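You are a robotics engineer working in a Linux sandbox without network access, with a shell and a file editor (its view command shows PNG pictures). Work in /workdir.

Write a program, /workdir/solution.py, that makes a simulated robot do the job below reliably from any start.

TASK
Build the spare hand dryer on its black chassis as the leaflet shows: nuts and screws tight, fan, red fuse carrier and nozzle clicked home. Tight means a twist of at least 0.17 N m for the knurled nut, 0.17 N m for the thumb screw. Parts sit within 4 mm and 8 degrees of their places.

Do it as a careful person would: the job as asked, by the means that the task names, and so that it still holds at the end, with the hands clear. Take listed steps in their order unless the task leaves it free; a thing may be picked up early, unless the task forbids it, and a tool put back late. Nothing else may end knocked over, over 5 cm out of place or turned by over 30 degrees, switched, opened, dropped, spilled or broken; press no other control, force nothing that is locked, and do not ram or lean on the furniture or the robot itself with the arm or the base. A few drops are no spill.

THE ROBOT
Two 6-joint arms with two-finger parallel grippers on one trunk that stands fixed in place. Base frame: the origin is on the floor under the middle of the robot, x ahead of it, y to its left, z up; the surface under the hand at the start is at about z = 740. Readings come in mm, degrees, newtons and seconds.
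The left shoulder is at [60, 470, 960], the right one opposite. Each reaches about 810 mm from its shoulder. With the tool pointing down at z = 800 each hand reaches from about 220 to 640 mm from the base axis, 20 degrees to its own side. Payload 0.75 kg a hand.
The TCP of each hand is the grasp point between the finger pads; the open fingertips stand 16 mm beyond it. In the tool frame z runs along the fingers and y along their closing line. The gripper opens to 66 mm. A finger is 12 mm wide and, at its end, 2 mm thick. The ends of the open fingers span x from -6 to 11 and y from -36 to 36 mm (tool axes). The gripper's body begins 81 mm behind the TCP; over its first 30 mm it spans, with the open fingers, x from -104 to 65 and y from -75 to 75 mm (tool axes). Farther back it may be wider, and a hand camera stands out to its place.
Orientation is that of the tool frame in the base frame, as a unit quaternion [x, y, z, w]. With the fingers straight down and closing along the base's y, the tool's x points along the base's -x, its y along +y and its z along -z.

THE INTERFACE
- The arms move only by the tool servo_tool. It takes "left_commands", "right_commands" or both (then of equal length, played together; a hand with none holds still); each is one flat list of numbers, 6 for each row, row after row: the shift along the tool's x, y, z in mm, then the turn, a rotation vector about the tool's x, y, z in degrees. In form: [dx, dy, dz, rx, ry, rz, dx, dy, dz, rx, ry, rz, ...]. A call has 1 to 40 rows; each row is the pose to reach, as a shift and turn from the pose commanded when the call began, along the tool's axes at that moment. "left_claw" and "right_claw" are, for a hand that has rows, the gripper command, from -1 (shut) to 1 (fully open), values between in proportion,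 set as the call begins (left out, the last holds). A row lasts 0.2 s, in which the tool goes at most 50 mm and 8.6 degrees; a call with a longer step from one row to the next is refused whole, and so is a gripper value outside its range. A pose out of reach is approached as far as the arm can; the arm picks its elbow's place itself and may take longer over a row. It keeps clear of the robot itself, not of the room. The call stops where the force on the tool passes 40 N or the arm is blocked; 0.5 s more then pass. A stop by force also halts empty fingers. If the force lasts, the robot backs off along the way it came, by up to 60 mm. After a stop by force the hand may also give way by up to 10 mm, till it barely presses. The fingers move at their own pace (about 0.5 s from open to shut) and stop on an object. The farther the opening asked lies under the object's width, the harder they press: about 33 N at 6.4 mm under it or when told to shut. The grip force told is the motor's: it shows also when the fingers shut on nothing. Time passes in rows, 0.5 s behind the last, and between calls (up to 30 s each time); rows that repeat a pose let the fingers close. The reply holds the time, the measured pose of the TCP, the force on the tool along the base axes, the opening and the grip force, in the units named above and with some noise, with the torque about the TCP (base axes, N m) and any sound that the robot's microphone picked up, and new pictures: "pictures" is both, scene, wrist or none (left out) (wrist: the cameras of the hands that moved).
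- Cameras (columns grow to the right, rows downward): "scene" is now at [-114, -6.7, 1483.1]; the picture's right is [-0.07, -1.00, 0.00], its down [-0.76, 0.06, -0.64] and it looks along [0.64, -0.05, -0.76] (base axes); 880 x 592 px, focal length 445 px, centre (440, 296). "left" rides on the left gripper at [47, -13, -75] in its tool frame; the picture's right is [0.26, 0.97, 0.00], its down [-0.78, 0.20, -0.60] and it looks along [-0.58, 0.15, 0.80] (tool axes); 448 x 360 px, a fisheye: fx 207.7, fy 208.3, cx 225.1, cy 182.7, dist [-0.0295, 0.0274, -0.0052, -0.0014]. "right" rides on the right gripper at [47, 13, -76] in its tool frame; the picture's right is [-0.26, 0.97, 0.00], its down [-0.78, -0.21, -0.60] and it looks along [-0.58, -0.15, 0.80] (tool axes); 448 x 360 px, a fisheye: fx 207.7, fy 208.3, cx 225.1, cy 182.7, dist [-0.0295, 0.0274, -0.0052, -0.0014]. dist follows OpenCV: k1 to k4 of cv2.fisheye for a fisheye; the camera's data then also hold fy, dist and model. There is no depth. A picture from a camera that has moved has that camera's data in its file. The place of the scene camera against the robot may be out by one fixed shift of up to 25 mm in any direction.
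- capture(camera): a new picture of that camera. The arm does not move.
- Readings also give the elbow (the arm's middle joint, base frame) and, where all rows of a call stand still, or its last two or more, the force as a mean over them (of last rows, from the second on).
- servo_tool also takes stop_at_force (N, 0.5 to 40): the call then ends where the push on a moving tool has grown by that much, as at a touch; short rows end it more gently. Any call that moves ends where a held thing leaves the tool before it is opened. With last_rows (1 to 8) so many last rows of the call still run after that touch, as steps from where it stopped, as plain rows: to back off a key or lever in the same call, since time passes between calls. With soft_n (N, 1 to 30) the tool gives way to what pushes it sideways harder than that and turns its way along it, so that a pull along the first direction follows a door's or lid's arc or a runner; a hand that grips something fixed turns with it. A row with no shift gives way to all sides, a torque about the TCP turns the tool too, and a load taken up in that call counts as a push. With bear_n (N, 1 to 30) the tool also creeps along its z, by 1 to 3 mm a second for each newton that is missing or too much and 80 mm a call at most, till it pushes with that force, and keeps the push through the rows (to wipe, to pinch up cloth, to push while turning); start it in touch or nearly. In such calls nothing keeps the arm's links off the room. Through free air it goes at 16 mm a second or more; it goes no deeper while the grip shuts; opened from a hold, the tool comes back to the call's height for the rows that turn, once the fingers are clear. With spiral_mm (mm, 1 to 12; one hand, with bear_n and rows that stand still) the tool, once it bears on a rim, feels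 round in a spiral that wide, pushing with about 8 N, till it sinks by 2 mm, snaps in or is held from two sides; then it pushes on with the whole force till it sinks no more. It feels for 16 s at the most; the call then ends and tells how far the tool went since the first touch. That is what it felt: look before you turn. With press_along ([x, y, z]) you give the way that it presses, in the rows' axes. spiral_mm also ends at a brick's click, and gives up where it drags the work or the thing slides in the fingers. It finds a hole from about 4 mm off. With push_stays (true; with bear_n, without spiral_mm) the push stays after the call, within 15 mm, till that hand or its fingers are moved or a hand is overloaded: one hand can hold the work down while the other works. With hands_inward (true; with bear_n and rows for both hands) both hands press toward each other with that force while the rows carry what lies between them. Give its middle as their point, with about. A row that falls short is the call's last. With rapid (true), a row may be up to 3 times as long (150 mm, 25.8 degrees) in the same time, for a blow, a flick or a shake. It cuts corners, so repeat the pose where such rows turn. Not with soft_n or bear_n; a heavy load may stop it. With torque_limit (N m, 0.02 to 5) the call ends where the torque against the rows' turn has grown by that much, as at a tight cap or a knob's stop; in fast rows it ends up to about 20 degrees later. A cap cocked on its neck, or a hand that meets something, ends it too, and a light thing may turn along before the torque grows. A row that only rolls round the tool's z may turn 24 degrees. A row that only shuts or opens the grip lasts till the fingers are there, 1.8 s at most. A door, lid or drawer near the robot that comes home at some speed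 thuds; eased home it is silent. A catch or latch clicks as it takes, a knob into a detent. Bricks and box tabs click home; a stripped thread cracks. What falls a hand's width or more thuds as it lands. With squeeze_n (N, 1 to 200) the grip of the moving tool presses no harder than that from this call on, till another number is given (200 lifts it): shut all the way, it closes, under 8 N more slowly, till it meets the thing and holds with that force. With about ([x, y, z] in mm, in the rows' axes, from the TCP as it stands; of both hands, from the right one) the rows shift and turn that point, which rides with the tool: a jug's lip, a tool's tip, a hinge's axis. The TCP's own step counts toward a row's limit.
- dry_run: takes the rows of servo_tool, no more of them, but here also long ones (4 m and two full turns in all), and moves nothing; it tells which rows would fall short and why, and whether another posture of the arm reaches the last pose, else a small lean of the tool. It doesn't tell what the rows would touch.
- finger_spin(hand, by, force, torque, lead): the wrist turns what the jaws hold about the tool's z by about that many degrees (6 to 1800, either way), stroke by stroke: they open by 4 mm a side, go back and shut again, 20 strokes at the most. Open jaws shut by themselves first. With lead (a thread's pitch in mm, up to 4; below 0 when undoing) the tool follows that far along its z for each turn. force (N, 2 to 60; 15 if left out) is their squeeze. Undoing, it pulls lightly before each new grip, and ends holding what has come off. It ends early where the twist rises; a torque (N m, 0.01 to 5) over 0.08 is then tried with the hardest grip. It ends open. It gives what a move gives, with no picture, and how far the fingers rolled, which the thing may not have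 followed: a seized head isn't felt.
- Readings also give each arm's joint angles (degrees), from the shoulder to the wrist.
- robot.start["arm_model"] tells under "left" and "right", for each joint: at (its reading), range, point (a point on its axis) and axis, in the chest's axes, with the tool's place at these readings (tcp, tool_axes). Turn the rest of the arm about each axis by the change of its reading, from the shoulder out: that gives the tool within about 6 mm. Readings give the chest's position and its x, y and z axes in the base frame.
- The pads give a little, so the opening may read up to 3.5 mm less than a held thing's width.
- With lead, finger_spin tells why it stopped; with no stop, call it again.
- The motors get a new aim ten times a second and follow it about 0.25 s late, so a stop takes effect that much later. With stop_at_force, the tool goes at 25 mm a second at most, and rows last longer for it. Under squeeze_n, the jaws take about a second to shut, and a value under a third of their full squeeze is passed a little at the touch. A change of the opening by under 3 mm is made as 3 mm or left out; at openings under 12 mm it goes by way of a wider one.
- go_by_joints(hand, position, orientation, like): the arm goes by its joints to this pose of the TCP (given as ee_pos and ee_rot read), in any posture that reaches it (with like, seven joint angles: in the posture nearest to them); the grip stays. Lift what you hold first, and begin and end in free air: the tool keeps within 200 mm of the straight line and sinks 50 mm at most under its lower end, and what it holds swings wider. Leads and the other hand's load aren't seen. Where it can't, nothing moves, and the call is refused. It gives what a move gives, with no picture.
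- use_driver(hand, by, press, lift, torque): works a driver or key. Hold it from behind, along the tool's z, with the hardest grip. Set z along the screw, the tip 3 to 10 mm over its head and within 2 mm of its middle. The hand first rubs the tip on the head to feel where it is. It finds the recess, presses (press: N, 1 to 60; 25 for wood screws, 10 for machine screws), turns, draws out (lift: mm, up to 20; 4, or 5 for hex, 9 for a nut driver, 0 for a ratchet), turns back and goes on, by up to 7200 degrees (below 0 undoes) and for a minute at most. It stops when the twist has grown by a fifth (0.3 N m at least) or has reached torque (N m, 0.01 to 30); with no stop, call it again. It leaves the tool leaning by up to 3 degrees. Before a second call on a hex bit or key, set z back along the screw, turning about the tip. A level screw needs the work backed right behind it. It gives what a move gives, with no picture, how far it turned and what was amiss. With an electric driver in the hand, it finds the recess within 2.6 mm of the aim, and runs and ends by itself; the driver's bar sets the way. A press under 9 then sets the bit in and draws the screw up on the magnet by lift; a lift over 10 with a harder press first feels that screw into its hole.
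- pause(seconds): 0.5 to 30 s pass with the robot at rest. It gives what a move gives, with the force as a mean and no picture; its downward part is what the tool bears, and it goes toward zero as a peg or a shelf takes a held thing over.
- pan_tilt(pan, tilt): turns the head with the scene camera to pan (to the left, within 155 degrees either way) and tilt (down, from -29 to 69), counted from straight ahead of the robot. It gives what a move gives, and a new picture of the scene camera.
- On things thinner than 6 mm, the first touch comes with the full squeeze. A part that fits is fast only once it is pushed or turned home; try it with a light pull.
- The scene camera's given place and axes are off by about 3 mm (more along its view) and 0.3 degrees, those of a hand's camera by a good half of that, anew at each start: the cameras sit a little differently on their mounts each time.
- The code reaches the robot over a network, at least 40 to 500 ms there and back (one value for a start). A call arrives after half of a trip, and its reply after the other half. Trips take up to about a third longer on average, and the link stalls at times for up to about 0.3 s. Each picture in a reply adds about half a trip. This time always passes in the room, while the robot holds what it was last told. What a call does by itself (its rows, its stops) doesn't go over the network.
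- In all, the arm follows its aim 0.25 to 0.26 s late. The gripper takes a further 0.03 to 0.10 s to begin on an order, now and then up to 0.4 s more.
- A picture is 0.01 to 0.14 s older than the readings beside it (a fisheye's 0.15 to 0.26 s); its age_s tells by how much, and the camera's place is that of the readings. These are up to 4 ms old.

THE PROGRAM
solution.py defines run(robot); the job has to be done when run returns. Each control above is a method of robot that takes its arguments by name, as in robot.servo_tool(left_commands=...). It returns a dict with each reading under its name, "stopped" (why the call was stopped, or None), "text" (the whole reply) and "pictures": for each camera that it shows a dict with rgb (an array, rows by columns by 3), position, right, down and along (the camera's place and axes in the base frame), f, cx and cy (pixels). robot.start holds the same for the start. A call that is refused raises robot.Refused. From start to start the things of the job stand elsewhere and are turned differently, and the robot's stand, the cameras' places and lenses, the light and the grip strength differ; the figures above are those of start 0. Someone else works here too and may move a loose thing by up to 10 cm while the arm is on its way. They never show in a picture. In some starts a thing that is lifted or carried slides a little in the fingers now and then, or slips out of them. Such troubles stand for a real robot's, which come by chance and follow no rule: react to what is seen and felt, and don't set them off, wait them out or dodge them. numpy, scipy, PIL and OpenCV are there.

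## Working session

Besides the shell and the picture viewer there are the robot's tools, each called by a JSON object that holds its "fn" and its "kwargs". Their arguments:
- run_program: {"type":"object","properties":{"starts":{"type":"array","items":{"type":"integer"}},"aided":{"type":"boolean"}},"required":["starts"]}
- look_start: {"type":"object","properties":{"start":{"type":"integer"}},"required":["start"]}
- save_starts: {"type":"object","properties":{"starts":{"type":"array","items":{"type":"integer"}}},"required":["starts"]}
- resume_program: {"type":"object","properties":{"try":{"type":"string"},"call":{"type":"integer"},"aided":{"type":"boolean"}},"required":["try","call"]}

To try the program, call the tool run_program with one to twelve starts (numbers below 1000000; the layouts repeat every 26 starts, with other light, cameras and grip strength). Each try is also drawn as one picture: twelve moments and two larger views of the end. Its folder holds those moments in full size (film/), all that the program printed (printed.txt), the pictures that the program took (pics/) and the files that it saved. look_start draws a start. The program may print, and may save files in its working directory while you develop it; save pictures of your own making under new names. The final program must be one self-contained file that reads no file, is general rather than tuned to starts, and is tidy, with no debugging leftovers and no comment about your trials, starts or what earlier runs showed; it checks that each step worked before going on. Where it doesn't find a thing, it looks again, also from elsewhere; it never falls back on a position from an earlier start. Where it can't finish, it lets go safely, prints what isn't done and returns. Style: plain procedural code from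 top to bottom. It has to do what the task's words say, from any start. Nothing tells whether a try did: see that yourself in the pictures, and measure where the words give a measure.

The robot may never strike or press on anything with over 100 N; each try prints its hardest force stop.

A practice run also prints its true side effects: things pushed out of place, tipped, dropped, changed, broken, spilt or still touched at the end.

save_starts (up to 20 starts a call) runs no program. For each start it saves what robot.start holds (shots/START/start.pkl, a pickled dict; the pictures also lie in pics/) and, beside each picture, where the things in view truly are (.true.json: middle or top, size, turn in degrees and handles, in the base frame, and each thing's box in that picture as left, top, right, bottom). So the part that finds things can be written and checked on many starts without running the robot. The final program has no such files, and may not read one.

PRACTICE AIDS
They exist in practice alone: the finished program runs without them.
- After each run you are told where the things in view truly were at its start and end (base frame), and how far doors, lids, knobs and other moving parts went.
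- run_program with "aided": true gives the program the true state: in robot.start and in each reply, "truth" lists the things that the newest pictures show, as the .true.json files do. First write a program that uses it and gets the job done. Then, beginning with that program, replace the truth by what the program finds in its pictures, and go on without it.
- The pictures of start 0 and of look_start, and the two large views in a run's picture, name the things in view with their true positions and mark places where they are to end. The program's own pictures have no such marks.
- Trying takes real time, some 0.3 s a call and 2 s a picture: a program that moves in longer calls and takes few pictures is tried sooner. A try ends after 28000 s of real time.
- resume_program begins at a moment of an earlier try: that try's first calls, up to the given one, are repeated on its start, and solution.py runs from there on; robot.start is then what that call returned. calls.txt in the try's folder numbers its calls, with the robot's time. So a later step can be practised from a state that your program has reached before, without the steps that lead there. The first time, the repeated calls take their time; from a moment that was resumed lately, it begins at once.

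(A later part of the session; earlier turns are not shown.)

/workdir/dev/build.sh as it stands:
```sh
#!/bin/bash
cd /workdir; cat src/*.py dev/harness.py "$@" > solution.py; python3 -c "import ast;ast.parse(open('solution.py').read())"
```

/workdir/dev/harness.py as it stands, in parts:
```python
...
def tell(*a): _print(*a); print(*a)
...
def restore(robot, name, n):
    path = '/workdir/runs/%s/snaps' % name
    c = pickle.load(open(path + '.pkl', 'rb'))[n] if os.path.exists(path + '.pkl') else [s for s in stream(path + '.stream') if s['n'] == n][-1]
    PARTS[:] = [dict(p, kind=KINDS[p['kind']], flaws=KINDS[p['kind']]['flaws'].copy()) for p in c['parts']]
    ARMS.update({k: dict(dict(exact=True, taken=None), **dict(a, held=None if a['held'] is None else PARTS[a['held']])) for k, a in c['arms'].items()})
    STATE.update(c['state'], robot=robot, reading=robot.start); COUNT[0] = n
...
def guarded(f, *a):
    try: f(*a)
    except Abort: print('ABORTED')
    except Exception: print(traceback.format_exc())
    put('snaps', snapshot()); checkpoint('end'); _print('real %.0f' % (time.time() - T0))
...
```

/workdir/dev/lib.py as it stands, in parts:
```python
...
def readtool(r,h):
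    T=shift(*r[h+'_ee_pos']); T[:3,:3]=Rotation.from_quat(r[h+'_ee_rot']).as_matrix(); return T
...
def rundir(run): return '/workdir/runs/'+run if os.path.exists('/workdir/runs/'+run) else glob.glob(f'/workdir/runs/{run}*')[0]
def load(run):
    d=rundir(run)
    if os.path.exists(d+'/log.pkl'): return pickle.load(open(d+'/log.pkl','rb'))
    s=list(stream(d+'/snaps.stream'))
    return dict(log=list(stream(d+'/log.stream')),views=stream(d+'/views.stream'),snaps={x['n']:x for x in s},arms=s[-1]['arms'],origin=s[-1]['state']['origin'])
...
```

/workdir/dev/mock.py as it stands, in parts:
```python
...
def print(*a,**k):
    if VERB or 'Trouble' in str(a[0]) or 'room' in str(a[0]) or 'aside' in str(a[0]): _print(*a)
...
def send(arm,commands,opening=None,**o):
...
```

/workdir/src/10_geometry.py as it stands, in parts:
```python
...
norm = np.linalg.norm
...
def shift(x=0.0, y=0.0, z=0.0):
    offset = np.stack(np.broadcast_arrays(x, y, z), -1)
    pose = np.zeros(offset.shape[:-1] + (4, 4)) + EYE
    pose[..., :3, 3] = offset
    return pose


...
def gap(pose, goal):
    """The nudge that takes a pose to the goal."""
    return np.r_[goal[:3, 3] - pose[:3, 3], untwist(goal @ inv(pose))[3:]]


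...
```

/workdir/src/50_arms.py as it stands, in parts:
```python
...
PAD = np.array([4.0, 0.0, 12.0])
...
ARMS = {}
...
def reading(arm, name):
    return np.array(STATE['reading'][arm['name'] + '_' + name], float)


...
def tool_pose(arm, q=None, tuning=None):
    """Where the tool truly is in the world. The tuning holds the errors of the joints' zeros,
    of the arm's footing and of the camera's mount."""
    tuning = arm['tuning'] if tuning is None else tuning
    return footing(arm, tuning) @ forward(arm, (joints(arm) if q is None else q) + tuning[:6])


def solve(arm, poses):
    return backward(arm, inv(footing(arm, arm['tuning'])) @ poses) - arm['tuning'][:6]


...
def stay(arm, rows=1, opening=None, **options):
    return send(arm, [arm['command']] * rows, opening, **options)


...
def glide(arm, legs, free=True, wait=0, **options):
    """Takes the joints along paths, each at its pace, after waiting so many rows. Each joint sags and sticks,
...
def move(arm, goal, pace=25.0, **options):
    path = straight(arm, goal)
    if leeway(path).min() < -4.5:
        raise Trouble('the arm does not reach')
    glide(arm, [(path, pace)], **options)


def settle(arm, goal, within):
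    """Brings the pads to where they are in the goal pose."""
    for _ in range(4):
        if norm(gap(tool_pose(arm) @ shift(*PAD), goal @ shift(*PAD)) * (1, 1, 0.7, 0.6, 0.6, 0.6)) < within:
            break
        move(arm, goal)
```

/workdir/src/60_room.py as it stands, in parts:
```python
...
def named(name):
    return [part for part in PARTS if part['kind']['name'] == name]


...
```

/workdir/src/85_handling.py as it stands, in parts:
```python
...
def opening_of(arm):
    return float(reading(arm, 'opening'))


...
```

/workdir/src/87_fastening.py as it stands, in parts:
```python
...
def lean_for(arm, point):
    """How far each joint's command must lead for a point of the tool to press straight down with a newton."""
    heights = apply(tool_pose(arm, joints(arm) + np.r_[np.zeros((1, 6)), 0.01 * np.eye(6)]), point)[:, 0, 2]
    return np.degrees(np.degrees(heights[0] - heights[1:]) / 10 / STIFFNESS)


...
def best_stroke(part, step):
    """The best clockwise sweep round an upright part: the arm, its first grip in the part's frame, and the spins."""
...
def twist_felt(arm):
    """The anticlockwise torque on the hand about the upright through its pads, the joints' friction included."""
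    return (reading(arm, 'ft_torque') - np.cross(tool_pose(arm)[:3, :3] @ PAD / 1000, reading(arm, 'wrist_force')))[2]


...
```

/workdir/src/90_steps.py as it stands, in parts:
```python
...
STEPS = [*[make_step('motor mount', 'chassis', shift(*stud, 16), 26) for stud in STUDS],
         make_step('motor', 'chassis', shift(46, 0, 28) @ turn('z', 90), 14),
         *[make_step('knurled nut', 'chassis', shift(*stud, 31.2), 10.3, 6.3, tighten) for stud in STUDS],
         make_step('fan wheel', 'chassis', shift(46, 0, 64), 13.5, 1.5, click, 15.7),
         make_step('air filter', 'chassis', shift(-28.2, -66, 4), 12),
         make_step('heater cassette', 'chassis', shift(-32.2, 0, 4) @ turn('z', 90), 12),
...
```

```bash
cd /workdir; for s in 164 166 188; do echo == $s; awk '/turning/{print; n=0} /stroke/{a[n++]=$0} /proud/{p=$0} /@ (knurled|thumb)/{for(i=0;i<n;i++){split(a[i],f," "); printf "%s:%s/%s%s%s ", f[3],f[4],f[5],f[6],f[7] (i%6==5?"\n":"")}; print ""; print p; print}' runs/042_start$s/debug.txt | cut -c1-220; done
```

```text
== 164
 308    turning right 8 40.0
8:0.16/0.2[0.10.5] 8:0.11/0.19[0.9 8:0.15/0.19[0.10.1] 8:0.16/0.2[-0.1-0.1] 8:0.12/0.2[0.9 8:0.05/0.2[0.0.3]
 8:0.12/0.2[-0.4-0.3] 8:0.12/0.2[-0.7-0.1] 8:0.1/0.2[0.8 8:0.06/0.2[-1.10.6] 8:0.14/0.2[-0.90.1] 8:0.03/0.2[0.4
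 8:0.07/0.21[0.6 8:0.12/0.21[-0.60.1] 8:0.12/0.21[-0.30.1] 8:0.11/0.21[-0.3-0.4] 8:0.1/0.21[-0.60.1] 8:0.04/0.21[0.4
 8:0.09/0.22[-0.4-0.4] 8:0.12/0.22[-0.2-1. 8:0.15/0.22[1.3 8:0.02/0.22[0.20.7] 8:0.09/0.22[-0.7-0.3] 8:0.13/0.22[-0.7-0.4]
 8:0.12/0.22[0.40.2] 8:0.1/0.22[0.70.3] 8:0.06/0.22[0.10.1] 8:0.12/0.22[-0.30.2] 8:0.11/0.22[0.90.2] 8:0.1/0.22[-0.2-0.
 8:0.14/0.22[-0.6-0.5] 8:0.1/0.22[0.3 8:0.1/0.22[-0.10.3] 8:-0.11/0.21[-1.0.5] 8:0.12/0.22[0.1 8:0.13/0.22[-0.60.
 8:0.12/0.24[-0.30.6] 8:0.09/0.27[0.50.3] 8:0.03/0.27[-0.1-0.3] 8:0.09/0.27[-0.5-0.4] 8:0.07/0.27[0.50.2] 8:0.08/0.27[0.
 8:0.08/0.26[0.2 8:0.07/0.26[-0.30.3] 8:0.06/0.27[1.10. 8:0.06/0.27[-1.-0.] 8:-0.03/0.27[0.4 8:0.09/0.27[0.2
 8:0.02/0.26[0.90.7] 8:0.01/0.25[0.50.4] 8:0.09/0.25[-0.20.7] 8:0.1/0.25[-0.60.4] 8:0.08/0.25[-0.80.6] 8:0.03/0.24[-0.50.3]
 8:0.08/0.25[0.8 8:0.04/0.28[-0.40. 8:0.02/0.28[0.9 8:0.1/0.25[0.10.4] 8:0.05/0.28[0.10.1] 8:0.03/0.28[-0.1-0.
 8:0.03/0.28[0.7 8:0.04/0.28[-0.10.5] 8:0.21/0.29[0.3 4:0.16/0.28[0.2 4:0.16/0.28[1.2 4:0.19/0.28[0.9
 8:0.21/0.26[0.5 4:0.31/0.24[-0.20.1] 4:0.18/0.24[-0.70. 4:0.33/0.26[-0.5-0.2] 4:0.23/0.24[-0.5-0.2] 
 500    proud [ 0.02 -0.18 -0.46] [ 0.1  -0.18  0.33] 0.77
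 514 @ knurled nut clock 1368 real 3324 cpu 103 rss 254
 558    turning right 22 5.0
22:-0.06/0.2[-0.3-0.4] 22:-0.05/0.24[1.0.7] 22:-0.12/0.26[-0.4-0.1] 22:-0.06/0.26[-0.6-0.3] 22:-0.04/0.25[-0.-0.1] 22:-0.14/0.25[-0.4-0.5]
 22:-0.11/0.25[-0.3-0.2] 22:-0.06/0.24[0.50.3] 22:-0.11/0.25[-0.9-0.7] 22:-0.1/0.25[0.10.5] 22:-0.08/0.24[0.1 22:-0.11/0.25[0.10.2]
 22:-0.08/0.25[-0.0.] 22:-0.1/0.24[-0.2-0.1] 22:-0.1/0.23[0.50.4] 22:-0.1/0.24[0.20. 22:-0.07/0.23[-0.10. 22:-0.05/0.24[0.40.1]
 22:-0.1/0.24[-0.6-0.9] 22:-0.1/0.24[0.30.1] 22:0.13/0.24[1.10.9] 4:0.19/0.24[1.7 4:0.18/0.24[1. 4:0.21/0.24[1.
 4:0.23/0.24[1.4 
 668    proud [-0.6   0.8   1.47] [-0.13 -0.07  0.3 ] 0.74
 673 @ knurled nut clock 1796 real 4316 cpu 113 rss 254
== 166
 261    turning left 13 25.0
13:-0.05/0.2[-0.70.5] 13:-0.06/0.17[0.7 13:-0.0/0.15[-0.10.2] 13:0.01/0.13[-0.50.2] 13:-0.04/0.13[0.3 13:-0.01/0.14[-0.1-0.1]
 13:-0.02/0.14[-0.20.3] 13:-0.01/0.14[0.1 13:-0.01/0.14[0.3 13:0.04/0.14[-0.80.6] 13:-0.01/0.14[0.3 13:-0.01/0.14[0.
 13:-0.02/0.13[-0.20.6] 13:-0.03/0.14[0.1 13:-0.05/0.14[0.4 13:0.0/0.14[0.2 13:-0.01/0.13[-0.10.1] 13:0.08/0.13[0.2
 13:0.01/0.13[-0.60.7] 13:-0.03/0.13[0.10.1] 13:-0.03/0.13[0.2 13:0.02/0.13[-0.30.4] 13:-0.04/0.13[0.3 13:-0.08/0.14[0.2
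 13:-0.02/0.14[-0.10.1] 13:-0.04/0.14[-0.0.4] 13:0.0/0.14[-0.20.5] 13:-0.05/0.14[0.6 13:-0.05/0.14[-0.20.6] 13:-0.02/0.14[-0.30.4]
 13:-0.05/0.13[0. 13:-0.04/0.13[0.4 13:0.04/0.12[0.1 13:0.02/0.12[-0.-0.5] 13:0.06/0.12[-0.40.9] 13:-0.09/0.12[0.5
 13:0.27/0.12[0. 9:0.13/0.12[4.5 4:0.16/0.12[2.40.2] 13:0.29/0.13[-0.7-1.2] 13:-0.11/0.13[1.8 13:0.76/0.13[7.42.2]
 4:0.17/0.13[2.54.3] 4:0.2/0.13[1. 13:0.16/0.13[-2.1-2.8] 4:0.19/0.14[1.1 4:0.16/0.15[1.20.1] 4:0.16/0.15[1.7
 9:0.18/0.14[1.5 4:0.14/0.14[0.6 4:0.21/0.14[0.6 4:0.18/0.14[0.6 4:0.17/0.14[1.3 4:0.17/0.14[0.30.1]
 4:0.19/0.14[1.5 4:0.18/0.13[0.4 4:0.15/0.14[1. 4:0.13/0.13[1.30.1] 4:0.14/0.13[1.10.2] 4:0.19/0.12[0.9
 4:0.18/0.12[1.40.1] 4:0.21/0.12[0.1 4:0.18/0.13[0.40.2] 4:0.2/0.12[1.10.1] 4:0.17/0.12[1.6 4:0.16/0.13[0.6
 4:0.2/0.13[1.1 4:0.16/0.13[0.6 4:0.2/0.13[0.8 4:0.15/0.13[1.0.2] 4:0.17/0.13[0.90.1] 4:0.17/0.14[1.5
 4:0.19/0.14[1.4 4:0.17/0.14[1.8 4:0.16/0.14[0.7 4:0.18/0.14[1.3 4:0.17/0.14[1.50. 4:0.18/0.14[0.8
 4:0.14/0.14[1.7 4:0.17/0.14[0.9 4:0.2/0.14[1.2 4:0.28/0.14[2. 
 461    proud [ 0.02 -0.31 -0.59] [-0.02  0.09  0.69] 0.79
 474 @ knurled nut clock 1327 real 2794 cpu 91 rss 256
 501    turning right 23 35.0
23:0.04/0.2[-1.50.7] 23:-0.05/0.22[0.10.9] 23:0.0/0.26[0.50.6] 23:-0.03/0.23[-0.90.5] 23:0.0/0.26[0.6 23:-0.05/0.25[-0.60.
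 23:0.02/0.23[0.3 23:-0.0/0.26[0.3 23:0.03/0.24[-0.40. 23:-0.02/0.23[-0.50.1] 23:0.04/0.24[0.30.1] 23:-0.18/0.26[0.0.4]
 23:-0.02/0.26[0.6 23:-0.0/0.26[0.3 23:0.01/0.25[-0.40.2] 23:0.0/0.26[0.2 23:0.0/0.25[-0.20.2] 23:-0.0/0.25[1.40.1]
 23:0.0/0.25[-0.8-0.4] 19:0.2/0.25[0.90. 4:0.27/0.25[0. 4:0.27/0.27[0.21.1] 
 596    proud [ 0.86  1.06 -0.28] [0.13 0.08 0.03] 0.83
 601 @ knurled nut clock 1716 real 3714 cpu 101 rss 256
== 188
 220    turning right 23 40.0
23:0.09/0.2[0.40.1] 23:0.02/0.23[0.8 23:-0.12/0.26[-1.1-0.2] 23:0.0/0.25[-0.4-0.1] 23:0.03/0.26[0.2 23:-0.03/0.26[1.8
 23:0.01/0.26[-0.30. 23:0.01/0.27[0.2 23:0.06/0.26[0.1 23:-0.05/0.27[0.8 23:-0.03/0.27[0.4 23:-0.0/0.27[-0.70.7]
 23:-0.04/0.27[-0.3-0.1] 23:0.04/0.27[0.70.8] 23:-0.08/0.27[1.1 23:0.11/0.27[0.80.5] 23:0.04/0.27[-0.20.2] 23:0.0/0.27[-0.20.2]
 23:-0.02/0.27[-2.11.4] 19:0.32/0.27[2.0.9] 4:0.18/0.27[-0.30.4] 4:0.23/0.27[-0.2-0.7] 4:0.24/0.27[-0.-1.2] 
 330    proud [ 1.02 -0.64 -1.88] [ 0.2  -0.23  0.7 ] 0.71
 338 @ thumb screw clock 899 real 2098 cpu 85 rss 251
 361    turning right 37 0.0
37:-0.06/0.2[-0.20.2] 37:0.02/0.16[0.20.4] 37:0.01/0.13[0.2 37:0.04/0.13[0.1 37:-0.04/0.15[-1.7-0.5] 37:0.02/0.14[0.2
 37:-0.0/0.13[0.8 37:0.02/0.13[-1.1-0.7] 37:0.01/0.13[0.60.5] 37:0.09/0.12[-1.6-0.2] 37:-0.0/0.13[-0.1-1. 37:0.33/0.13[1.30.5]
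 4:0.2/0.13[-0.2-0.2] 4:0.19/0.13[-1.1-0.7] 4:0.23/0.13[-0.10.1] 4:0.27/0.13[0.8 
 438    proud [ 1.21  0.41 -0.7 ] [-0.13  0.11  0.34] 0.82
 449 @ thumb screw clock 1221 real 2878 cpu 92 rss 251
```

```bash
cd /workdir; cat > dev/tw2.py <<'E'
exec(open('/workdir/dev/lib.py').read())
run,hand,name,a,b=sys.argv[1],sys.argv[2],sys.argv[3],int(sys.argv[4]),int(sys.argv[5])
last=None; ly=None
for c,kw,r,dt,n in stream(rundir(run)+'/log.stream'):
    if a<=n<=b and hand+'_ee_pos' in r:
        T=readtool(r,hand); F=np.array(r[hand+'_wrist_force']); tq=(np.array(r[hand+'_ft_torque'])-np.cross(T[:3,:3]@PAD/1000,F))
        yaw=np.degrees(np.arctan2(T[1,1],T[0,1])); rows=np.reshape(kw.get(hand+'_commands',[0]*6),(-1,6))
        ts=[t for t in r.get('truth') or [] if name in t['name']]; t=min(ts,key=lambda t:norm(t['centre']-T[:3,3])) if ts else None
        ch=[t for t in r.get('truth') or [] if t['name'] in('dryer motor','motor','dryer cover') and abs(t['centre'][1]-T[1,3])<130]
        w=lambda x:(x+180)%360-180
        print(n,'rows %2d cmd %5.1f'%(len(rows),norm(rows[-1,3:])),'turned %6.1f'%(0 if last is None else w(yaw-last)),'part %5s'%(None if t is None or ly is None else w(t['yaw']-ly)),t and t['centre'],'tz %5.2f'%tq[2],'txy',tq[:2],'F',F,'open',r[hand+'_opening'],r[hand+'_grip_force'],[(c['yaw']) for c in ch])
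        last=yaw; ly=t and t['yaw']
E
python dev/tw2.py 042_start166 left nut 345 400 | cut -c1-190; python - <<'E'
import pickle,glob
def stream(p):
    f=open(p,'rb')
    while 1:
        try: yield pickle.load(f)
        except EOFError: return
for e in stream('/workdir/runs/042_start166/log.stream'):
    if e[4]==400: print([t for t in e[2]['truth'] if 'nut' in t['name']])
E
```

```text
345 rows  7 cmd  14.6 turned    0.0 part  None [518.0, 86.0, 789.0] tz  0.19 txy [0.5  0.28] F [ 6.7 -9.  -3.6] open 21.3 33.0 [-90.0]
346 rows  7 cmd  24.7 turned  -25.0 part -25.0 [518.0, 86.0, 789.0] tz  0.08 txy [0.33 0.04] F [ 6.6 -7.2 -5.4] open 21.3 32.9 [-90.0]
347 rows  6 cmd  19.8 turned  -19.6 part -20.0 [518.0, 86.0, 788.0] tz  0.16 txy [-0.31 -0.19] F [-11.2   7.5   4.1] open 21.3 32.8 [-90.0]
348 rows 14 cmd  59.0 turned   58.9 part   0.0 [518.0, 86.0, 788.0] tz -0.10 txy [-0.26 -0.09] F [-8.7 10.8  2.6] open 33.3 0.0 [-90.0]
349 rows  2 cmd   0.0 turned    0.1 part   0.0 [518.0, 86.0, 788.0] tz -0.10 txy [-0.08  0.01] F [-4.2  6.1  1.9] open 33.3 0.0 [-90.0]
350 rows  7 cmd  14.7 turned  -14.6 part -16.0 [518.0, 86.0, 788.0] tz  0.13 txy [0.46 0.1 ] F [  8.5 -10.1  -5.6] open 21.3 32.8 [-90.0]
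351 rows  7 cmd  24.6 turned  -24.8 part -24.0 [518.0, 86.0, 788.0] tz  0.06 txy [0.05 0.19] F [ 8.9 -9.2 -7.4] open 21.3 33.4 [-90.0]
352 rows  6 cmd  19.8 turned  -19.7 part -20.0 [518.0, 86.0, 788.0] tz  0.14 txy [-0.28 -0.21] F [-9.3  6.5  2.7] open 21.3 32.9 [-90.0]
353 rows 14 cmd  58.9 turned   59.1 part   0.0 [518.0, 86.0, 788.0] tz -0.12 txy [-0.24 -0.1 ] F [-9.3 11.1  1.7] open 33.3 0.0 [-90.0]
354 rows  7 cmd  14.7 turned  -14.4 part -15.0 [518.0, 86.0, 788.0] tz  0.12 txy [0.4  0.47] F [ 6.2 -8.7 -0.7] open 21.3 32.9 [-90.0]
355 rows  7 cmd  24.7 turned  -24.9 part -25.0 [518.0, 86.0, 788.0] tz  0.11 txy [-0.11 -0.22] F [ 0.6 -2.2 -4.1] open 21.3 33.1 [-90.0]
356 rows  6 cmd  19.9 turned  -20.0 part -20.0 [518.0, 86.0, 788.0] tz  0.19 txy [-0.1  -0.38] F [-15.5  11.4   7.1] open 21.3 32.6 [-90.0]
357 rows 14 cmd  59.2 turned   59.2 part  -1.0 [518.0, 86.0, 788.0] tz -0.06 txy [-0.28 -0.1 ] F [-9.4 10.9  2.2] open 33.3 0.1 [-90.0]
358 rows  7 cmd  14.5 turned  -13.8 part -14.0 [518.0, 86.0, 788.0] tz  0.14 txy [0.46 0.15] F [  9.5 -10.3  -4.6] open 21.3 33.5 [-91.0]
359 rows  7 cmd  24.7 turned  -25.0 part -25.0 [518.0, 86.0, 788.0] tz  0.11 txy [0.15 0.16] F [ 9.2 -9.  -6.6] open 21.3 32.4 [-91.0]
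360 rows  6 cmd  19.9 turned  -20.2 part -20.0 [518.0, 86.0, 788.0] tz  0.04 txy [-0.31 -0.31] F [-10.9   6.3   2.3] open 21.3 32.7 [-91.0]
361 rows 14 cmd  59.1 turned   59.7 part   0.0 [518.0, 86.0, 788.0] tz -0.15 txy [-0.2 -0.1] F [-8.7 10.7  1.9] open 33.3 0.0 [-91.0]
362 rows  2 cmd   0.0 turned    0.0 part   0.0 [518.0, 86.0, 788.0] tz -0.05 txy [-0.08  0.01] F [-4.8  5.   2.4] open 33.3 0.1 [-91.0]
363 rows  8 cmd  15.1 turned  -14.9 part -15.0 [518.0, 86.0, 788.0] tz  0.22 txy [0.25 0.4 ] F [ 11.  -11.9  -4.8] open 21.3 33.0 [-91.0]
364 rows  7 cmd  24.6 turned  -24.4 part  -9.0 [518.0, 86.0, 788.0] tz  0.20 txy [0.06 0.03] F [ 10.6 -11.7  -8. ] open 21.9 32.6 [-91.0]
365 rows  6 cmd  19.8 turned  -20.0 part  -1.0 [518.0, 86.0, 788.0] tz  0.39 txy [-0.12 -0.24] F [-10.1   5.7   2.8] open 21.6 33.0 [-91.0]
366 rows 18 cmd  58.9 turned   58.8 part   0.0 [518.0, 86.0, 788.0] tz -0.12 txy [-0.24 -0.08] F [-8.5 11.1  2.8] open 32.4 0.1 [-91.0]
367 rows  7 cmd  14.4 turned  -14.4 part   0.0 [518.0, 86.0, 788.0] tz  0.21 txy [0.38 0.2 ] F [ 11.6 -12.3  -6.6] open 21.6 33.0 [-91.0]
368 rows  7 cmd  24.6 turned  -24.2 part   1.0 [518.0, 86.0, 788.0] tz  0.24 txy [0.28 0.19] F [ 17.  -14.7  -9.7] open 21.3 33.2 [-90.0]
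369 rows 11 cmd  39.2 turned   39.0 part   0.0 [518.0, 86.0, 788.0] tz -0.07 txy [-0.01  0.03] F [-6.8  7.5  2.4] open 33.3 0.1 [-90.0]
370 rows  8 cmd  15.0 turned  -14.4 part  -1.0 [518.0, 86.0, 788.0] tz  0.26 txy [0.21 0.2 ] F [ 10.5 -11.   -5.3] open 21.6 32.9 [-91.0]
371 rows  8 cmd  14.7 turned   13.9 part   0.0 [518.0, 86.0, 788.0] tz -0.13 txy [-0.19 -0.05] F [-6.9  8.8  1.1] open 32.7 0.0 [-91.0]
372 rows  7 cmd  14.5 turned  -14.3 part   0.0 [518.0, 86.0, 788.0] tz  0.24 txy [0.28 0.22] F [ 10.7 -11.5  -5.7] open 21.6 33.4 [-91.0]
373 rows  7 cmd  24.7 turned  -25.0 part   0.0 [518.0, 86.0, 788.0] tz  0.21 txy [0.29 0.23] F [ 11.5 -11.5  -6.3] open 21.9 32.6 [-91.0]
374 rows  6 cmd  19.9 turned  -19.5 part   0.0 [518.0, 86.0, 788.0] tz  0.43 txy [-0.12 -0.27] F [-10.6   6.1   1.6] open 21.3 32.6 [-91.0]
375 rows 18 cmd  59.2 turned   58.9 part   0.0 [519.0, 86.0, 788.0] tz -0.13 txy [-0.28 -0.1 ] F [-8.9 12.   2.5] open 33.3 0.0 [-91.0]
376 rows  2 cmd   0.0 turned    0.0 part   0.0 [519.0, 86.0, 788.0] tz -0.15 txy [-0.21 -0.06] F [-8.9 10.2  2. ] open 33.3 0.0 [-91.0]
377 rows  7 cmd  14.6 turned  -14.3 part   0.0 [519.0, 86.0, 788.0] tz  0.22 txy [0.35 0.27] F [ 8.9 -9.5 -3.7] open 21.6 33.4 [-91.0]
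378 rows  7 cmd  24.8 turned  -25.0 part   0.0 [519.0, 86.0, 788.0] tz  0.17 txy [0.23 0.1 ] F [ 12.8 -12.2  -8.6] open 21.3 32.5 [-91.0]
379 rows  6 cmd  19.9 turned  -20.3 part   1.0 [517.0, 87.0, 788.0] tz  0.02 txy [-0.14 -0.29] F [-5.8  3.3 -0.3] open 19.8 32.7 [-90.0]
380 rows 14 cmd  59.2 turned   59.6 part   0.0 [517.0, 87.0, 788.0] tz -0.10 txy [-0.23 -0.12] F [-9.8 10.1  3.6] open 32.7 0.2 [-90.0]
381 rows  7 cmd  14.8 turned  -14.6 part  -1.0 [518.0, 86.0, 788.0] tz  0.22 txy [0.23 0.2 ] F [ 11.  -11.7  -5.2] open 21.6 32.6 [-91.0]
382 rows  7 cmd  24.8 turned  -25.1 part   0.0 [518.0, 86.0, 788.0] tz  0.11 txy [0.28 0.23] F [ 14.1 -13.8  -7.7] open 20.7 32.9 [-91.0]
383 rows  6 cmd  19.9 turned  -18.4 part  -2.0 [524.0, 91.0, 788.0] tz  0.89 txy [-0.77 -1.37] F [-6.7  2.3 -3.6] open 19.8 33.2 [-93.0]
384 rows 18 cmd  59.2 turned   57.9 part   0.0 [524.0, 91.0, 788.0] tz -0.15 txy [-0.24 -0.09] F [-9.9 11.2  3. ] open 32.7 0.1 [-93.0]
385 rows  7 cmd  14.6 turned  -13.5 part  -1.0 [526.0, 89.0, 788.0] tz  0.29 txy [0.32 0.26] F [ 7.7 -7.3 -2.8] open 21.9 33.4 [-94.0]
386 rows  8 cmd  14.7 turned   13.7 part   0.0 [526.0, 89.0, 788.0] tz -0.15 txy [-0.26 -0.13] F [-9.5 10.3  2.5] open 32.7 0.1 [-94.0]
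387 rows  2 cmd   0.0 turned    0.0 part   0.0 [526.0, 89.0, 788.0] tz -0.10 txy [-0.22 -0.12] F [-8.4  9.6  2.2] open 32.7 0.1 [-94.0]
388 rows  4 cmd   0.3 turned   -0.0 part   0.0 [526.0, 89.0, 788.0] tz -0.01 txy [-0.18 -0.26] F [-11.2  10.4   2.8] open 32.7 0.0 [-94.0]
389 rows  7 cmd  15.0 turned  -14.0 part   0.0 [526.0, 88.0, 788.0] tz  0.32 txy [0.35 0.24] F [ 11.3 -10.6  -4.1] open 21.9 32.9 [-94.0]
390 rows 12 cmd  14.7 turned   13.9 part   0.0 [526.0, 88.0, 788.0] tz -0.12 txy [-0.27 -0.1 ] F [-9.3 11.6  2.8] open 32.7 0.0 [-94.0]
391 rows  7 cmd  14.6 turned  -14.1 part   0.0 [526.0, 88.0, 788.0] tz  0.23 txy [ 0.1  -0.06] F [ 5.1 -5.5 -6.3] open 21.9 33.4 [-94.0]
392 rows  7 cmd  24.6 turned  -24.9 part  -1.0 [526.0, 88.0, 788.0] tz  0.22 txy [ 0.08 -0.19] F [ 8.2 -8.1 -7.8] open 21.9 33.1 [-94.0]
393 rows  6 cmd  19.8 turned  -20.4 part   0.0 [526.0, 88.0, 788.0] tz  0.31 txy [-0.03 -0.25] F [-9.8  4.9  3.5] open 21.3 32.9 [-94.0]
394 rows 14 cmd  59.0 turned   59.4 part   0.0 [526.0, 88.0, 788.0] tz -0.16 txy [-0.28 -0.12] F [-9.3 11.   2.2] open 33.3 0.1 [-94.0]
395 rows  7 cmd  14.8 turned  -14.3 part   0.0 [526.0, 88.0, 788.0] tz  0.33 txy [0.31 0.24] F [  9.7 -11.9  -4.6] open 21.9 32.7 [-94.0]
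396 rows 12 cmd  14.7 turned   14.2 part   0.0 [526.0, 88.0, 788.0] tz -0.14 txy [-0.17 -0.14] F [-9.  10.8  2.4] open 32.7 0.0 [-94.0]
397 rows  7 cmd  14.7 turned  -14.2 part   0.0 [526.0, 88.0, 788.0] tz  0.29 txy [0.36 0.22] F [ 11.1 -12.1  -7.6] open 21.9 32.6 [-94.0]
398 rows  8 cmd  14.7 turned   14.0 part   0.0 [526.0, 88.0, 788.0] tz -0.13 txy [-0.23 -0.06] F [-8.6  9.4  2.4] open 32.7 0.0 [-94.0]
399 rows  7 cmd  14.6 turned  -13.9 part   0.0 [526.0, 88.0, 788.0] tz  0.29 txy [0.44 0.23] F [ 10.9 -11.6  -5.9] open 21.9 32.4 [-94.0]
400 rows  8 cmd  14.7 turned   14.2 part   0.0 [527.0, 88.0, 788.0] tz -0.13 txy [-0.24 -0.12] F [-9.6 10.4  2.5] open 32.7 0.2 [-94.0]
[{'name': 'knurled nut', 'centre': [527.0, 88.0, 788.0], 'size': [23.0, 23.0, 14.0], 'yaw': -8.0, 'tilt': 0, 'foot_top_z': [781.0, 795.0]}, {'name': 'knurled nut', 'centre': [266.0, 327.0, 756.0], 'size': [23.0, 23.0, 14.0], 'yaw': 18.0, 'tilt': 0, 'foot_top_z': [749.0, 763.0]}]
```

```bash
cd /workdir; cat > dev/y6.py <<'E'
def nut_yaw():
    p = reading(ARMS['left'], 'ee_pos'); t = min([t for t in TRUTH[0] if 'nut' in t['name']], key=lambda t: norm(t['centre'] - p)); return t['yaw'], t['centre']
def probe(arm, tools, limit, per_row, close=True, dz=-1):
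    glide(arm, [(solve(arm, tools[:1]), 20)], wait=4, opening=33); settle(arm, tools[0], 1.8)
    if close: stay(arm, 4, opening=0)
    y0, t0 = nut_yaw()[0], tool_pose(arm); stop = ''
    try: glide(arm, [(solve(arm, shift(z=dz) @ tools[1:]), per_row)], free=False, **(dict(torque_limit=limit) if limit else {}))
    except Trouble as e: stop = str(e)[17:150]
    tell('limit', limit, 'pace', per_row, close, 'tool %.1f' % gap(t0, tool_pose(arm))[5], 'nut', nut_yaw()[0] - y0, nut_yaw()[1], 'tz %.2f' % twist_felt(arm), stop)
def experiment(robot):
    restore(robot, '042_start166', 362)
    step = STEPS[3]; part = [p for p in named('knurled nut') if p['home']][0]
    arm, grip, spins = best_stroke(part, step)
    tools = part['pose'] @ spins[:7] @ grip
    probe(arm, tools, 0.05, 2, False); probe(arm, tools, 0.1, 2, False)
    for limit in (0.03, 0.05, 0.1, 0.15, 0.2, 0.25, 0.3, 0.4): probe(arm, tools, limit, 2)
    for limit in (0.1, 0.2, 0.3, 0.4): probe(arm, tools, limit, 7)
def run(robot): guarded(experiment, robot)
E
dev/build.sh dev/y6.py
```

```text
(no output)
```

{"fn": "resume_program", "kwargs": {"try": "042_start166", "call": 362, "aided": true}}

```text
start 166: the program ran to its end; ended at 1195 s after 53 calls; force stops 0; side effects: dryer nut is still touched; picture: runs/044_start166/film.png
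truly, at the start (base frame, mm): motor middle [566.0, 314.0, 774.0], turned 31.0 degrees; dryer cover middle [480.0, -251.0, 802.0], turned 166.0 degrees; heater cassette middle [346.0, 262.0, 777.0], turned -116.0 degrees; sensor board middle [390.0, 177.0, 776.0], turned 28.0 degrees; air filter middle [446.0, 463.0, 748.0], turned 47.0 degrees; capacitor middle [309.0, 375.0, 775.0], turned -2.0 degrees; motor mount middle [416.0, 229.0, 755.0], turned 134.0 degrees; motor mount middle [354.0, 385.0, 755.0], turned -147.0 degrees; fan wheel middle [550.0, 182.0, 758.0], turned 90.0 degrees; fuse carrier middle [420.0, 417.0, 756.0], turned 43.0 degrees; nozzle middle [294.0, -284.0, 762.0], turned -83.0 degrees; knurled nut middle [293.0, 36.0, 756.0], turned -119.0 degrees; thumb screw middle [268.0, -142.0, 760.0], turned 149.0 degrees; knurled nut middle [266.0, 327.0, 756.0], turned 18.0 degrees; thumb screw middle [320.0, -219.0, 761.0], turned -1.0 degrees; grey work board middle [435.0, 30.0, 751.0], turned -90.0 degrees
truly, at the end (base frame, mm): motor middle [518.0, 28.0, 802.0], turned -90.0 degrees; dryer cover middle [480.0, -251.0, 802.0], turned 166.0 degrees; heater cassette middle [346.0, 262.0, 777.0], turned -116.0 degrees; sensor board middle [390.0, 177.0, 776.0], turned 28.0 degrees; air filter middle [446.0, 463.0, 748.0], turned 47.0 degrees; capacitor middle [309.0, 375.0, 775.0], turned -2.0 degrees; motor mount middle [517.0, -29.0, 771.0], turned -118.0 degrees; motor mount middle [518.0, 87.0, 771.0], turned -30.0 degrees; fan wheel middle [550.0, 182.0, 758.0], turned 90.0 degrees; fuse carrier middle [420.0, 417.0, 756.0], turned 43.0 degrees; nozzle middle [294.0, -284.0, 762.0], turned -83.0 degrees; knurled nut middle [518.0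, 87.0, 788.0], turned -4.0 degrees; thumb screw middle [268.0, -142.0, 760.0], turned 149.0 degrees; knurled nut middle [266.0, 327.0, 756.0], turned 18.0 degrees; thumb screw middle [320.0, -219.0, 761.0], turned -1.0 degrees; dryer chassis middle [471.0, 29.0, 795.0], turned -90.0 degrees
limit 0.05 pace 2 False tool -30.2 nut 0.0 [518.0, 86.0, 788.0] tz 0.08 
limit 0.1 pace 2 False tool -29.7 nut 0.0 [518.0, 86.0, 788.0] tz 0.07 
limit 0.03 pace 2 True tool -29.8 nut -18.0 [518.0, 86.0, 788.0] tz 0.09 
limit 0.05 pace 2 True tool -3.1 nut 0.0 [518.0, 86.0, 788.0] tz -0.28 stopped in row 3 (left hand): the torque grew by the amount asked; the commanded pose is now the measured one
limit 0.1 pace 2 True tool -4.2 nut 1.0 [518.0, 86.0, 788.0] tz -0.38 stopped in row 4 (left hand): the torque grew by the amount asked; the commanded pose is now the measured one
limit 0.15 pace 2 True tool -29.7 nut -8.0 [518.0, 85.0, 788.0] tz 0.07 
limit 0.2 pace 2 True tool -29.7 nut 0.0 [518.0, 86.0, 788.0] tz 0.20 
limit 0.25 pace 2 True tool -29.4 nut 0.0 [518.0, 86.0, 788.0] tz 0.22 
limit 0.3 pace 2 True tool -29.4 nut 0.0 [518.0, 86.0, 788.0] tz 0.16 
limit 0.4 pace 2 True tool -29.4 nut 0.0 [518.0, 86.0, 788.0] tz 0.20 
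limit 0.1 pace 7 True tool -13.2 nut 0.0 [518.0, 86.0, 788.0] tz -0.30 stopped in row 4 (left hand): the torque grew by the amount asked; the commanded pose is now the measured one
limit 0.2 pace 7 True tool -28.9 nut 0.0 [518.0, 86.0, 788.0] tz 0.28 
limit 0.3 pace 7 True tool -29.6 nut 0.0 [518.0, 87.0, 788.0] tz 0.25 
limit 0.4 pace 7 True tool -29.3 nut 0.0 [518.0, 87.0, 788.0] tz 0.19 
real 1901
```

```bash
cd /workdir; cat > dev/y6.py <<'E'
def nut_yaw():
    p = reading(ARMS['left'], 'ee_pos'); t = min([t for t in TRUTH[0] if 'nut' in t['name']], key=lambda t: norm(t['centre'] - p))
    return t['yaw'] - [t['yaw'] for t in TRUTH[0] if t['name'].endswith('motor')][0] - 90
def probe(arm, tools, per_row, squeeze=200, dz=0, close=True):
    glide(arm, [(solve(arm, tools[:1]), 20)], wait=4, opening=33, squeeze_n=200); settle(arm, tools[0], 1.5)
    if close: stay(arm, 8, opening=0, squeeze_n=squeeze)
    t0 = tool_pose(arm)
    glide(arm, [(solve(arm, shift(z=dz) @ tools[1:]), per_row)], free=False)
    tell('sq', squeeze, 'pace', per_row, 'dz', dz, 'nut', nut_yaw(), 'tz %.2f' % twist_felt(arm), 'grip', reading(arm, 'grip_force'), opening_of(arm), gap(t0 @ shift(*PAD), tool_pose(arm) @ shift(*PAD))[:3].round(1))
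def experiment(robot):
    restore(robot, '042_start166', 362); TRUTH[0] = robot.start['truth']
    step = STEPS[3]; part = [p for p in named('knurled nut') if p['home']][0]
    arm, grip, spins = best_stroke(part, step)
    tools = part['pose'] @ spins[:6] @ grip
    probe(arm, tools, 4, close=False)
    for sq in (4, 8, 8, 13, 13, 18, 18, 25, 25, 200, 200): probe(arm, tools, 4, sq)
    probe(arm, tools, 7.5); probe(arm, tools, 1); probe(arm, tools, 4, dz=-2); probe(arm, shift(z=-3) @ tools, 4)
    probe(arm, part['pose'] @ spins[7:] @ grip, 4); probe(arm, part['pose'] @ spins[7:] @ grip, 4, close=False)
    move(arm, shift(z=4) @ tools[0], opening=33, wait=4); settle(arm, shift(z=4) @ tools[0], 1.5); stay(arm, 4, opening=0)
    command, lean, t0 = arm['command'], lean_for(arm, PAD), tool_pose(arm)
    for f in range(6, 50, 4):
        send(arm, np.linspace(arm['command'], command + f * lean, 4)[1:])
        m = gap(t0 @ shift(*PAD), tool_pose(arm) @ shift(*PAD))[:3]; tell('press', f, m.round(1), reading(arm, 'wrist_force'))
        if m[2] < -6: break
def run(robot): guarded(experiment, robot)
E
dev/build.sh dev/y6.py
```

```text
(no output)
```

{"fn": "resume_program", "kwargs": {"try": "042_start166", "call": 362, "aided": true}}

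```text
start 166: the program ran to its end; ended at 1229 s after 73 calls; force stops 0; side effects: dryer motor is still touched; dryer nut is still touched; picture: runs/045_start166/film.png
truly, at the start (base frame, mm): motor middle [566.0, 314.0, 774.0], turned 31.0 degrees; dryer cover middle [480.0, -251.0, 802.0], turned 166.0 degrees; heater cassette middle [346.0, 262.0, 777.0], turned -116.0 degrees; sensor board middle [390.0, 177.0, 776.0], turned 28.0 degrees; air filter middle [446.0, 463.0, 748.0], turned 47.0 degrees; capacitor middle [309.0, 375.0, 775.0], turned -2.0 degrees; motor mount middle [416.0, 229.0, 755.0], turned 134.0 degrees; motor mount middle [354.0, 385.0, 755.0], turned -147.0 degrees; fan wheel middle [550.0, 182.0, 758.0], turned 90.0 degrees; fuse carrier middle [420.0, 417.0, 756.0], turned 43.0 degrees; nozzle middle [294.0, -284.0, 762.0], turned -83.0 degrees; knurled nut middle [293.0, 36.0, 756.0], turned -119.0 degrees; thumb screw middle [268.0, -142.0, 760.0], turned 149.0 degrees; knurled nut middle [266.0, 327.0, 756.0], turned 18.0 degrees; thumb screw middle [320.0, -219.0, 761.0], turned -1.0 degrees; grey work board middle [435.0, 30.0, 751.0], turned -90.0 degrees
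truly, at the end (base frame, mm): motor middle [518.0, 26.0, 802.0], turned -91.0 degrees; dryer cover middle [480.0, -251.0, 802.0], turned 166.0 degrees; heater cassette middle [346.0, 262.0, 777.0], turned -116.0 degrees; sensor board middle [390.0, 177.0, 776.0], turned 28.0 degrees; air filter middle [446.0, 463.0, 748.0], turned 47.0 degrees; capacitor middle [309.0, 375.0, 775.0], turned -2.0 degrees; motor mount middle [518.0, -31.0, 771.0], turned -115.0 degrees; motor mount middle [519.0, 86.0, 771.0], turned -30.0 degrees; fan wheel middle [550.0, 182.0, 758.0], turned 90.0 degrees; fuse carrier middle [420.0, 417.0, 756.0], turned 43.0 degrees; nozzle middle [294.0, -284.0, 762.0], turned -83.0 degrees; knurled nut middle [519.0, 85.0, 788.0], turned -56.0 degrees; thumb screw middle [268.0, -142.0, 760.0], turned 149.0 degrees; knurled nut middle [266.0, 327.0, 756.0], turned 18.0 degrees; thumb screw middle [320.0, -219.0, 761.0], turned -1.0 degrees; dryer chassis middle [472.0, 28.0, 795.0], turned -91.0 degrees
sq 200 pace 4 dz 0 nut 22.0 tz 0.13 grip 0.1 33.3 [-0.6 -0.4 -0.3]
sq 4 pace 4 dz 0 nut 22.0 tz 0.11 grip 3.2 22.5 [-1.3  0.4 -0.1]
sq 8 pace 4 dz 0 nut 14.0 tz 0.10 grip 7.5 21.9 [-0.6 -0.   0.4]
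sq 8 pace 4 dz 0 nut 1.0 tz 0.18 grip 6.6 22.5 [ 1.  -0.2  0.1]
sq 13 pace 4 dz 0 nut 1.0 tz 0.16 grip 12.5 22.2 [0.5 0.1 0.5]
sq 13 pace 4 dz 0 nut 1.0 tz 0.13 grip 12.6 22.2 [-0.4  1.   0.6]
sq 18 pace 4 dz 0 nut 1.0 tz 0.20 grip 16.3 22.2 [-1.2  0.9  0.1]
sq 18 pace 4 dz 0 nut 1.0 tz 0.22 grip 16.9 22.2 [ 2.7 -0.3  0.4]
sq 25 pace 4 dz 0 nut 0.0 tz 0.22 grip 23.1 21.9 [-1.5  0.5  0.2]
sq 25 pace 4 dz 0 nut 0.0 tz 0.20 grip 22.9 21.9 [ 0.7 -0.1  0.6]
sq 200 pace 4 dz 0 nut -55.0 tz 0.22 grip 33.2 21.9 [ 2.2 -0.6  0.5]
sq 200 pace 4 dz 0 nut -55.0 tz 0.25 grip 32.7 21.9 [ 0.6 -0.3  0.3]
sq 200 pace 7.5 dz 0 nut -55.0 tz 0.21 grip 32.7 21.9 [ 0.9 -0.7  0.4]
sq 200 pace 1 dz 0 nut -55.0 tz -0.14 grip 32.8 21.9 [ 1.  -0.1  0.4]
sq 200 pace 4 dz -2 nut -55.0 tz 0.21 grip 33.1 21.9 [ 1.1 -0.3  0.2]
sq 200 pace 4 dz 0 nut -56.0 tz 0.24 grip 33.2 21.9 [ 1.2 -0.6  0.5]
sq 200 pace 4 dz 0 nut -56.0 tz 0.38 grip 33.4 21.6 [-0.5  0.4  0. ]
sq 200 pace 4 dz 0 nut -56.0 tz 0.09 grip 0.1 32.7 [ 0.9 -0.2 -1.9]
press 6 [-0.  -0.1 -0.2] [ 2.1 -1.5  0.5]
press 10 [-0.1 -0.2 -0.3] [ 0.7  1.  -0.7]
press 14 [-0.2 -0.3 -0.3] [ 2.4 -1.   3.4]
press 18 [-0.3 -0.3 -0.4] [-1.7  3.7  6.3]
press 22 [-0.2 -0.4 -0.7] [ 9.  -7.4 12.2]
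press 26 [-0.4 -0.3 -0.8] [ 0.5  2.2 14.8]
press 30 [-0.9 -0.5 -2. ] [ 8.5 -5.7 16.7]
press 34 [-3.7 -0.6 -8.5] [ 7.6 -4.5 18.1]
real 702
```

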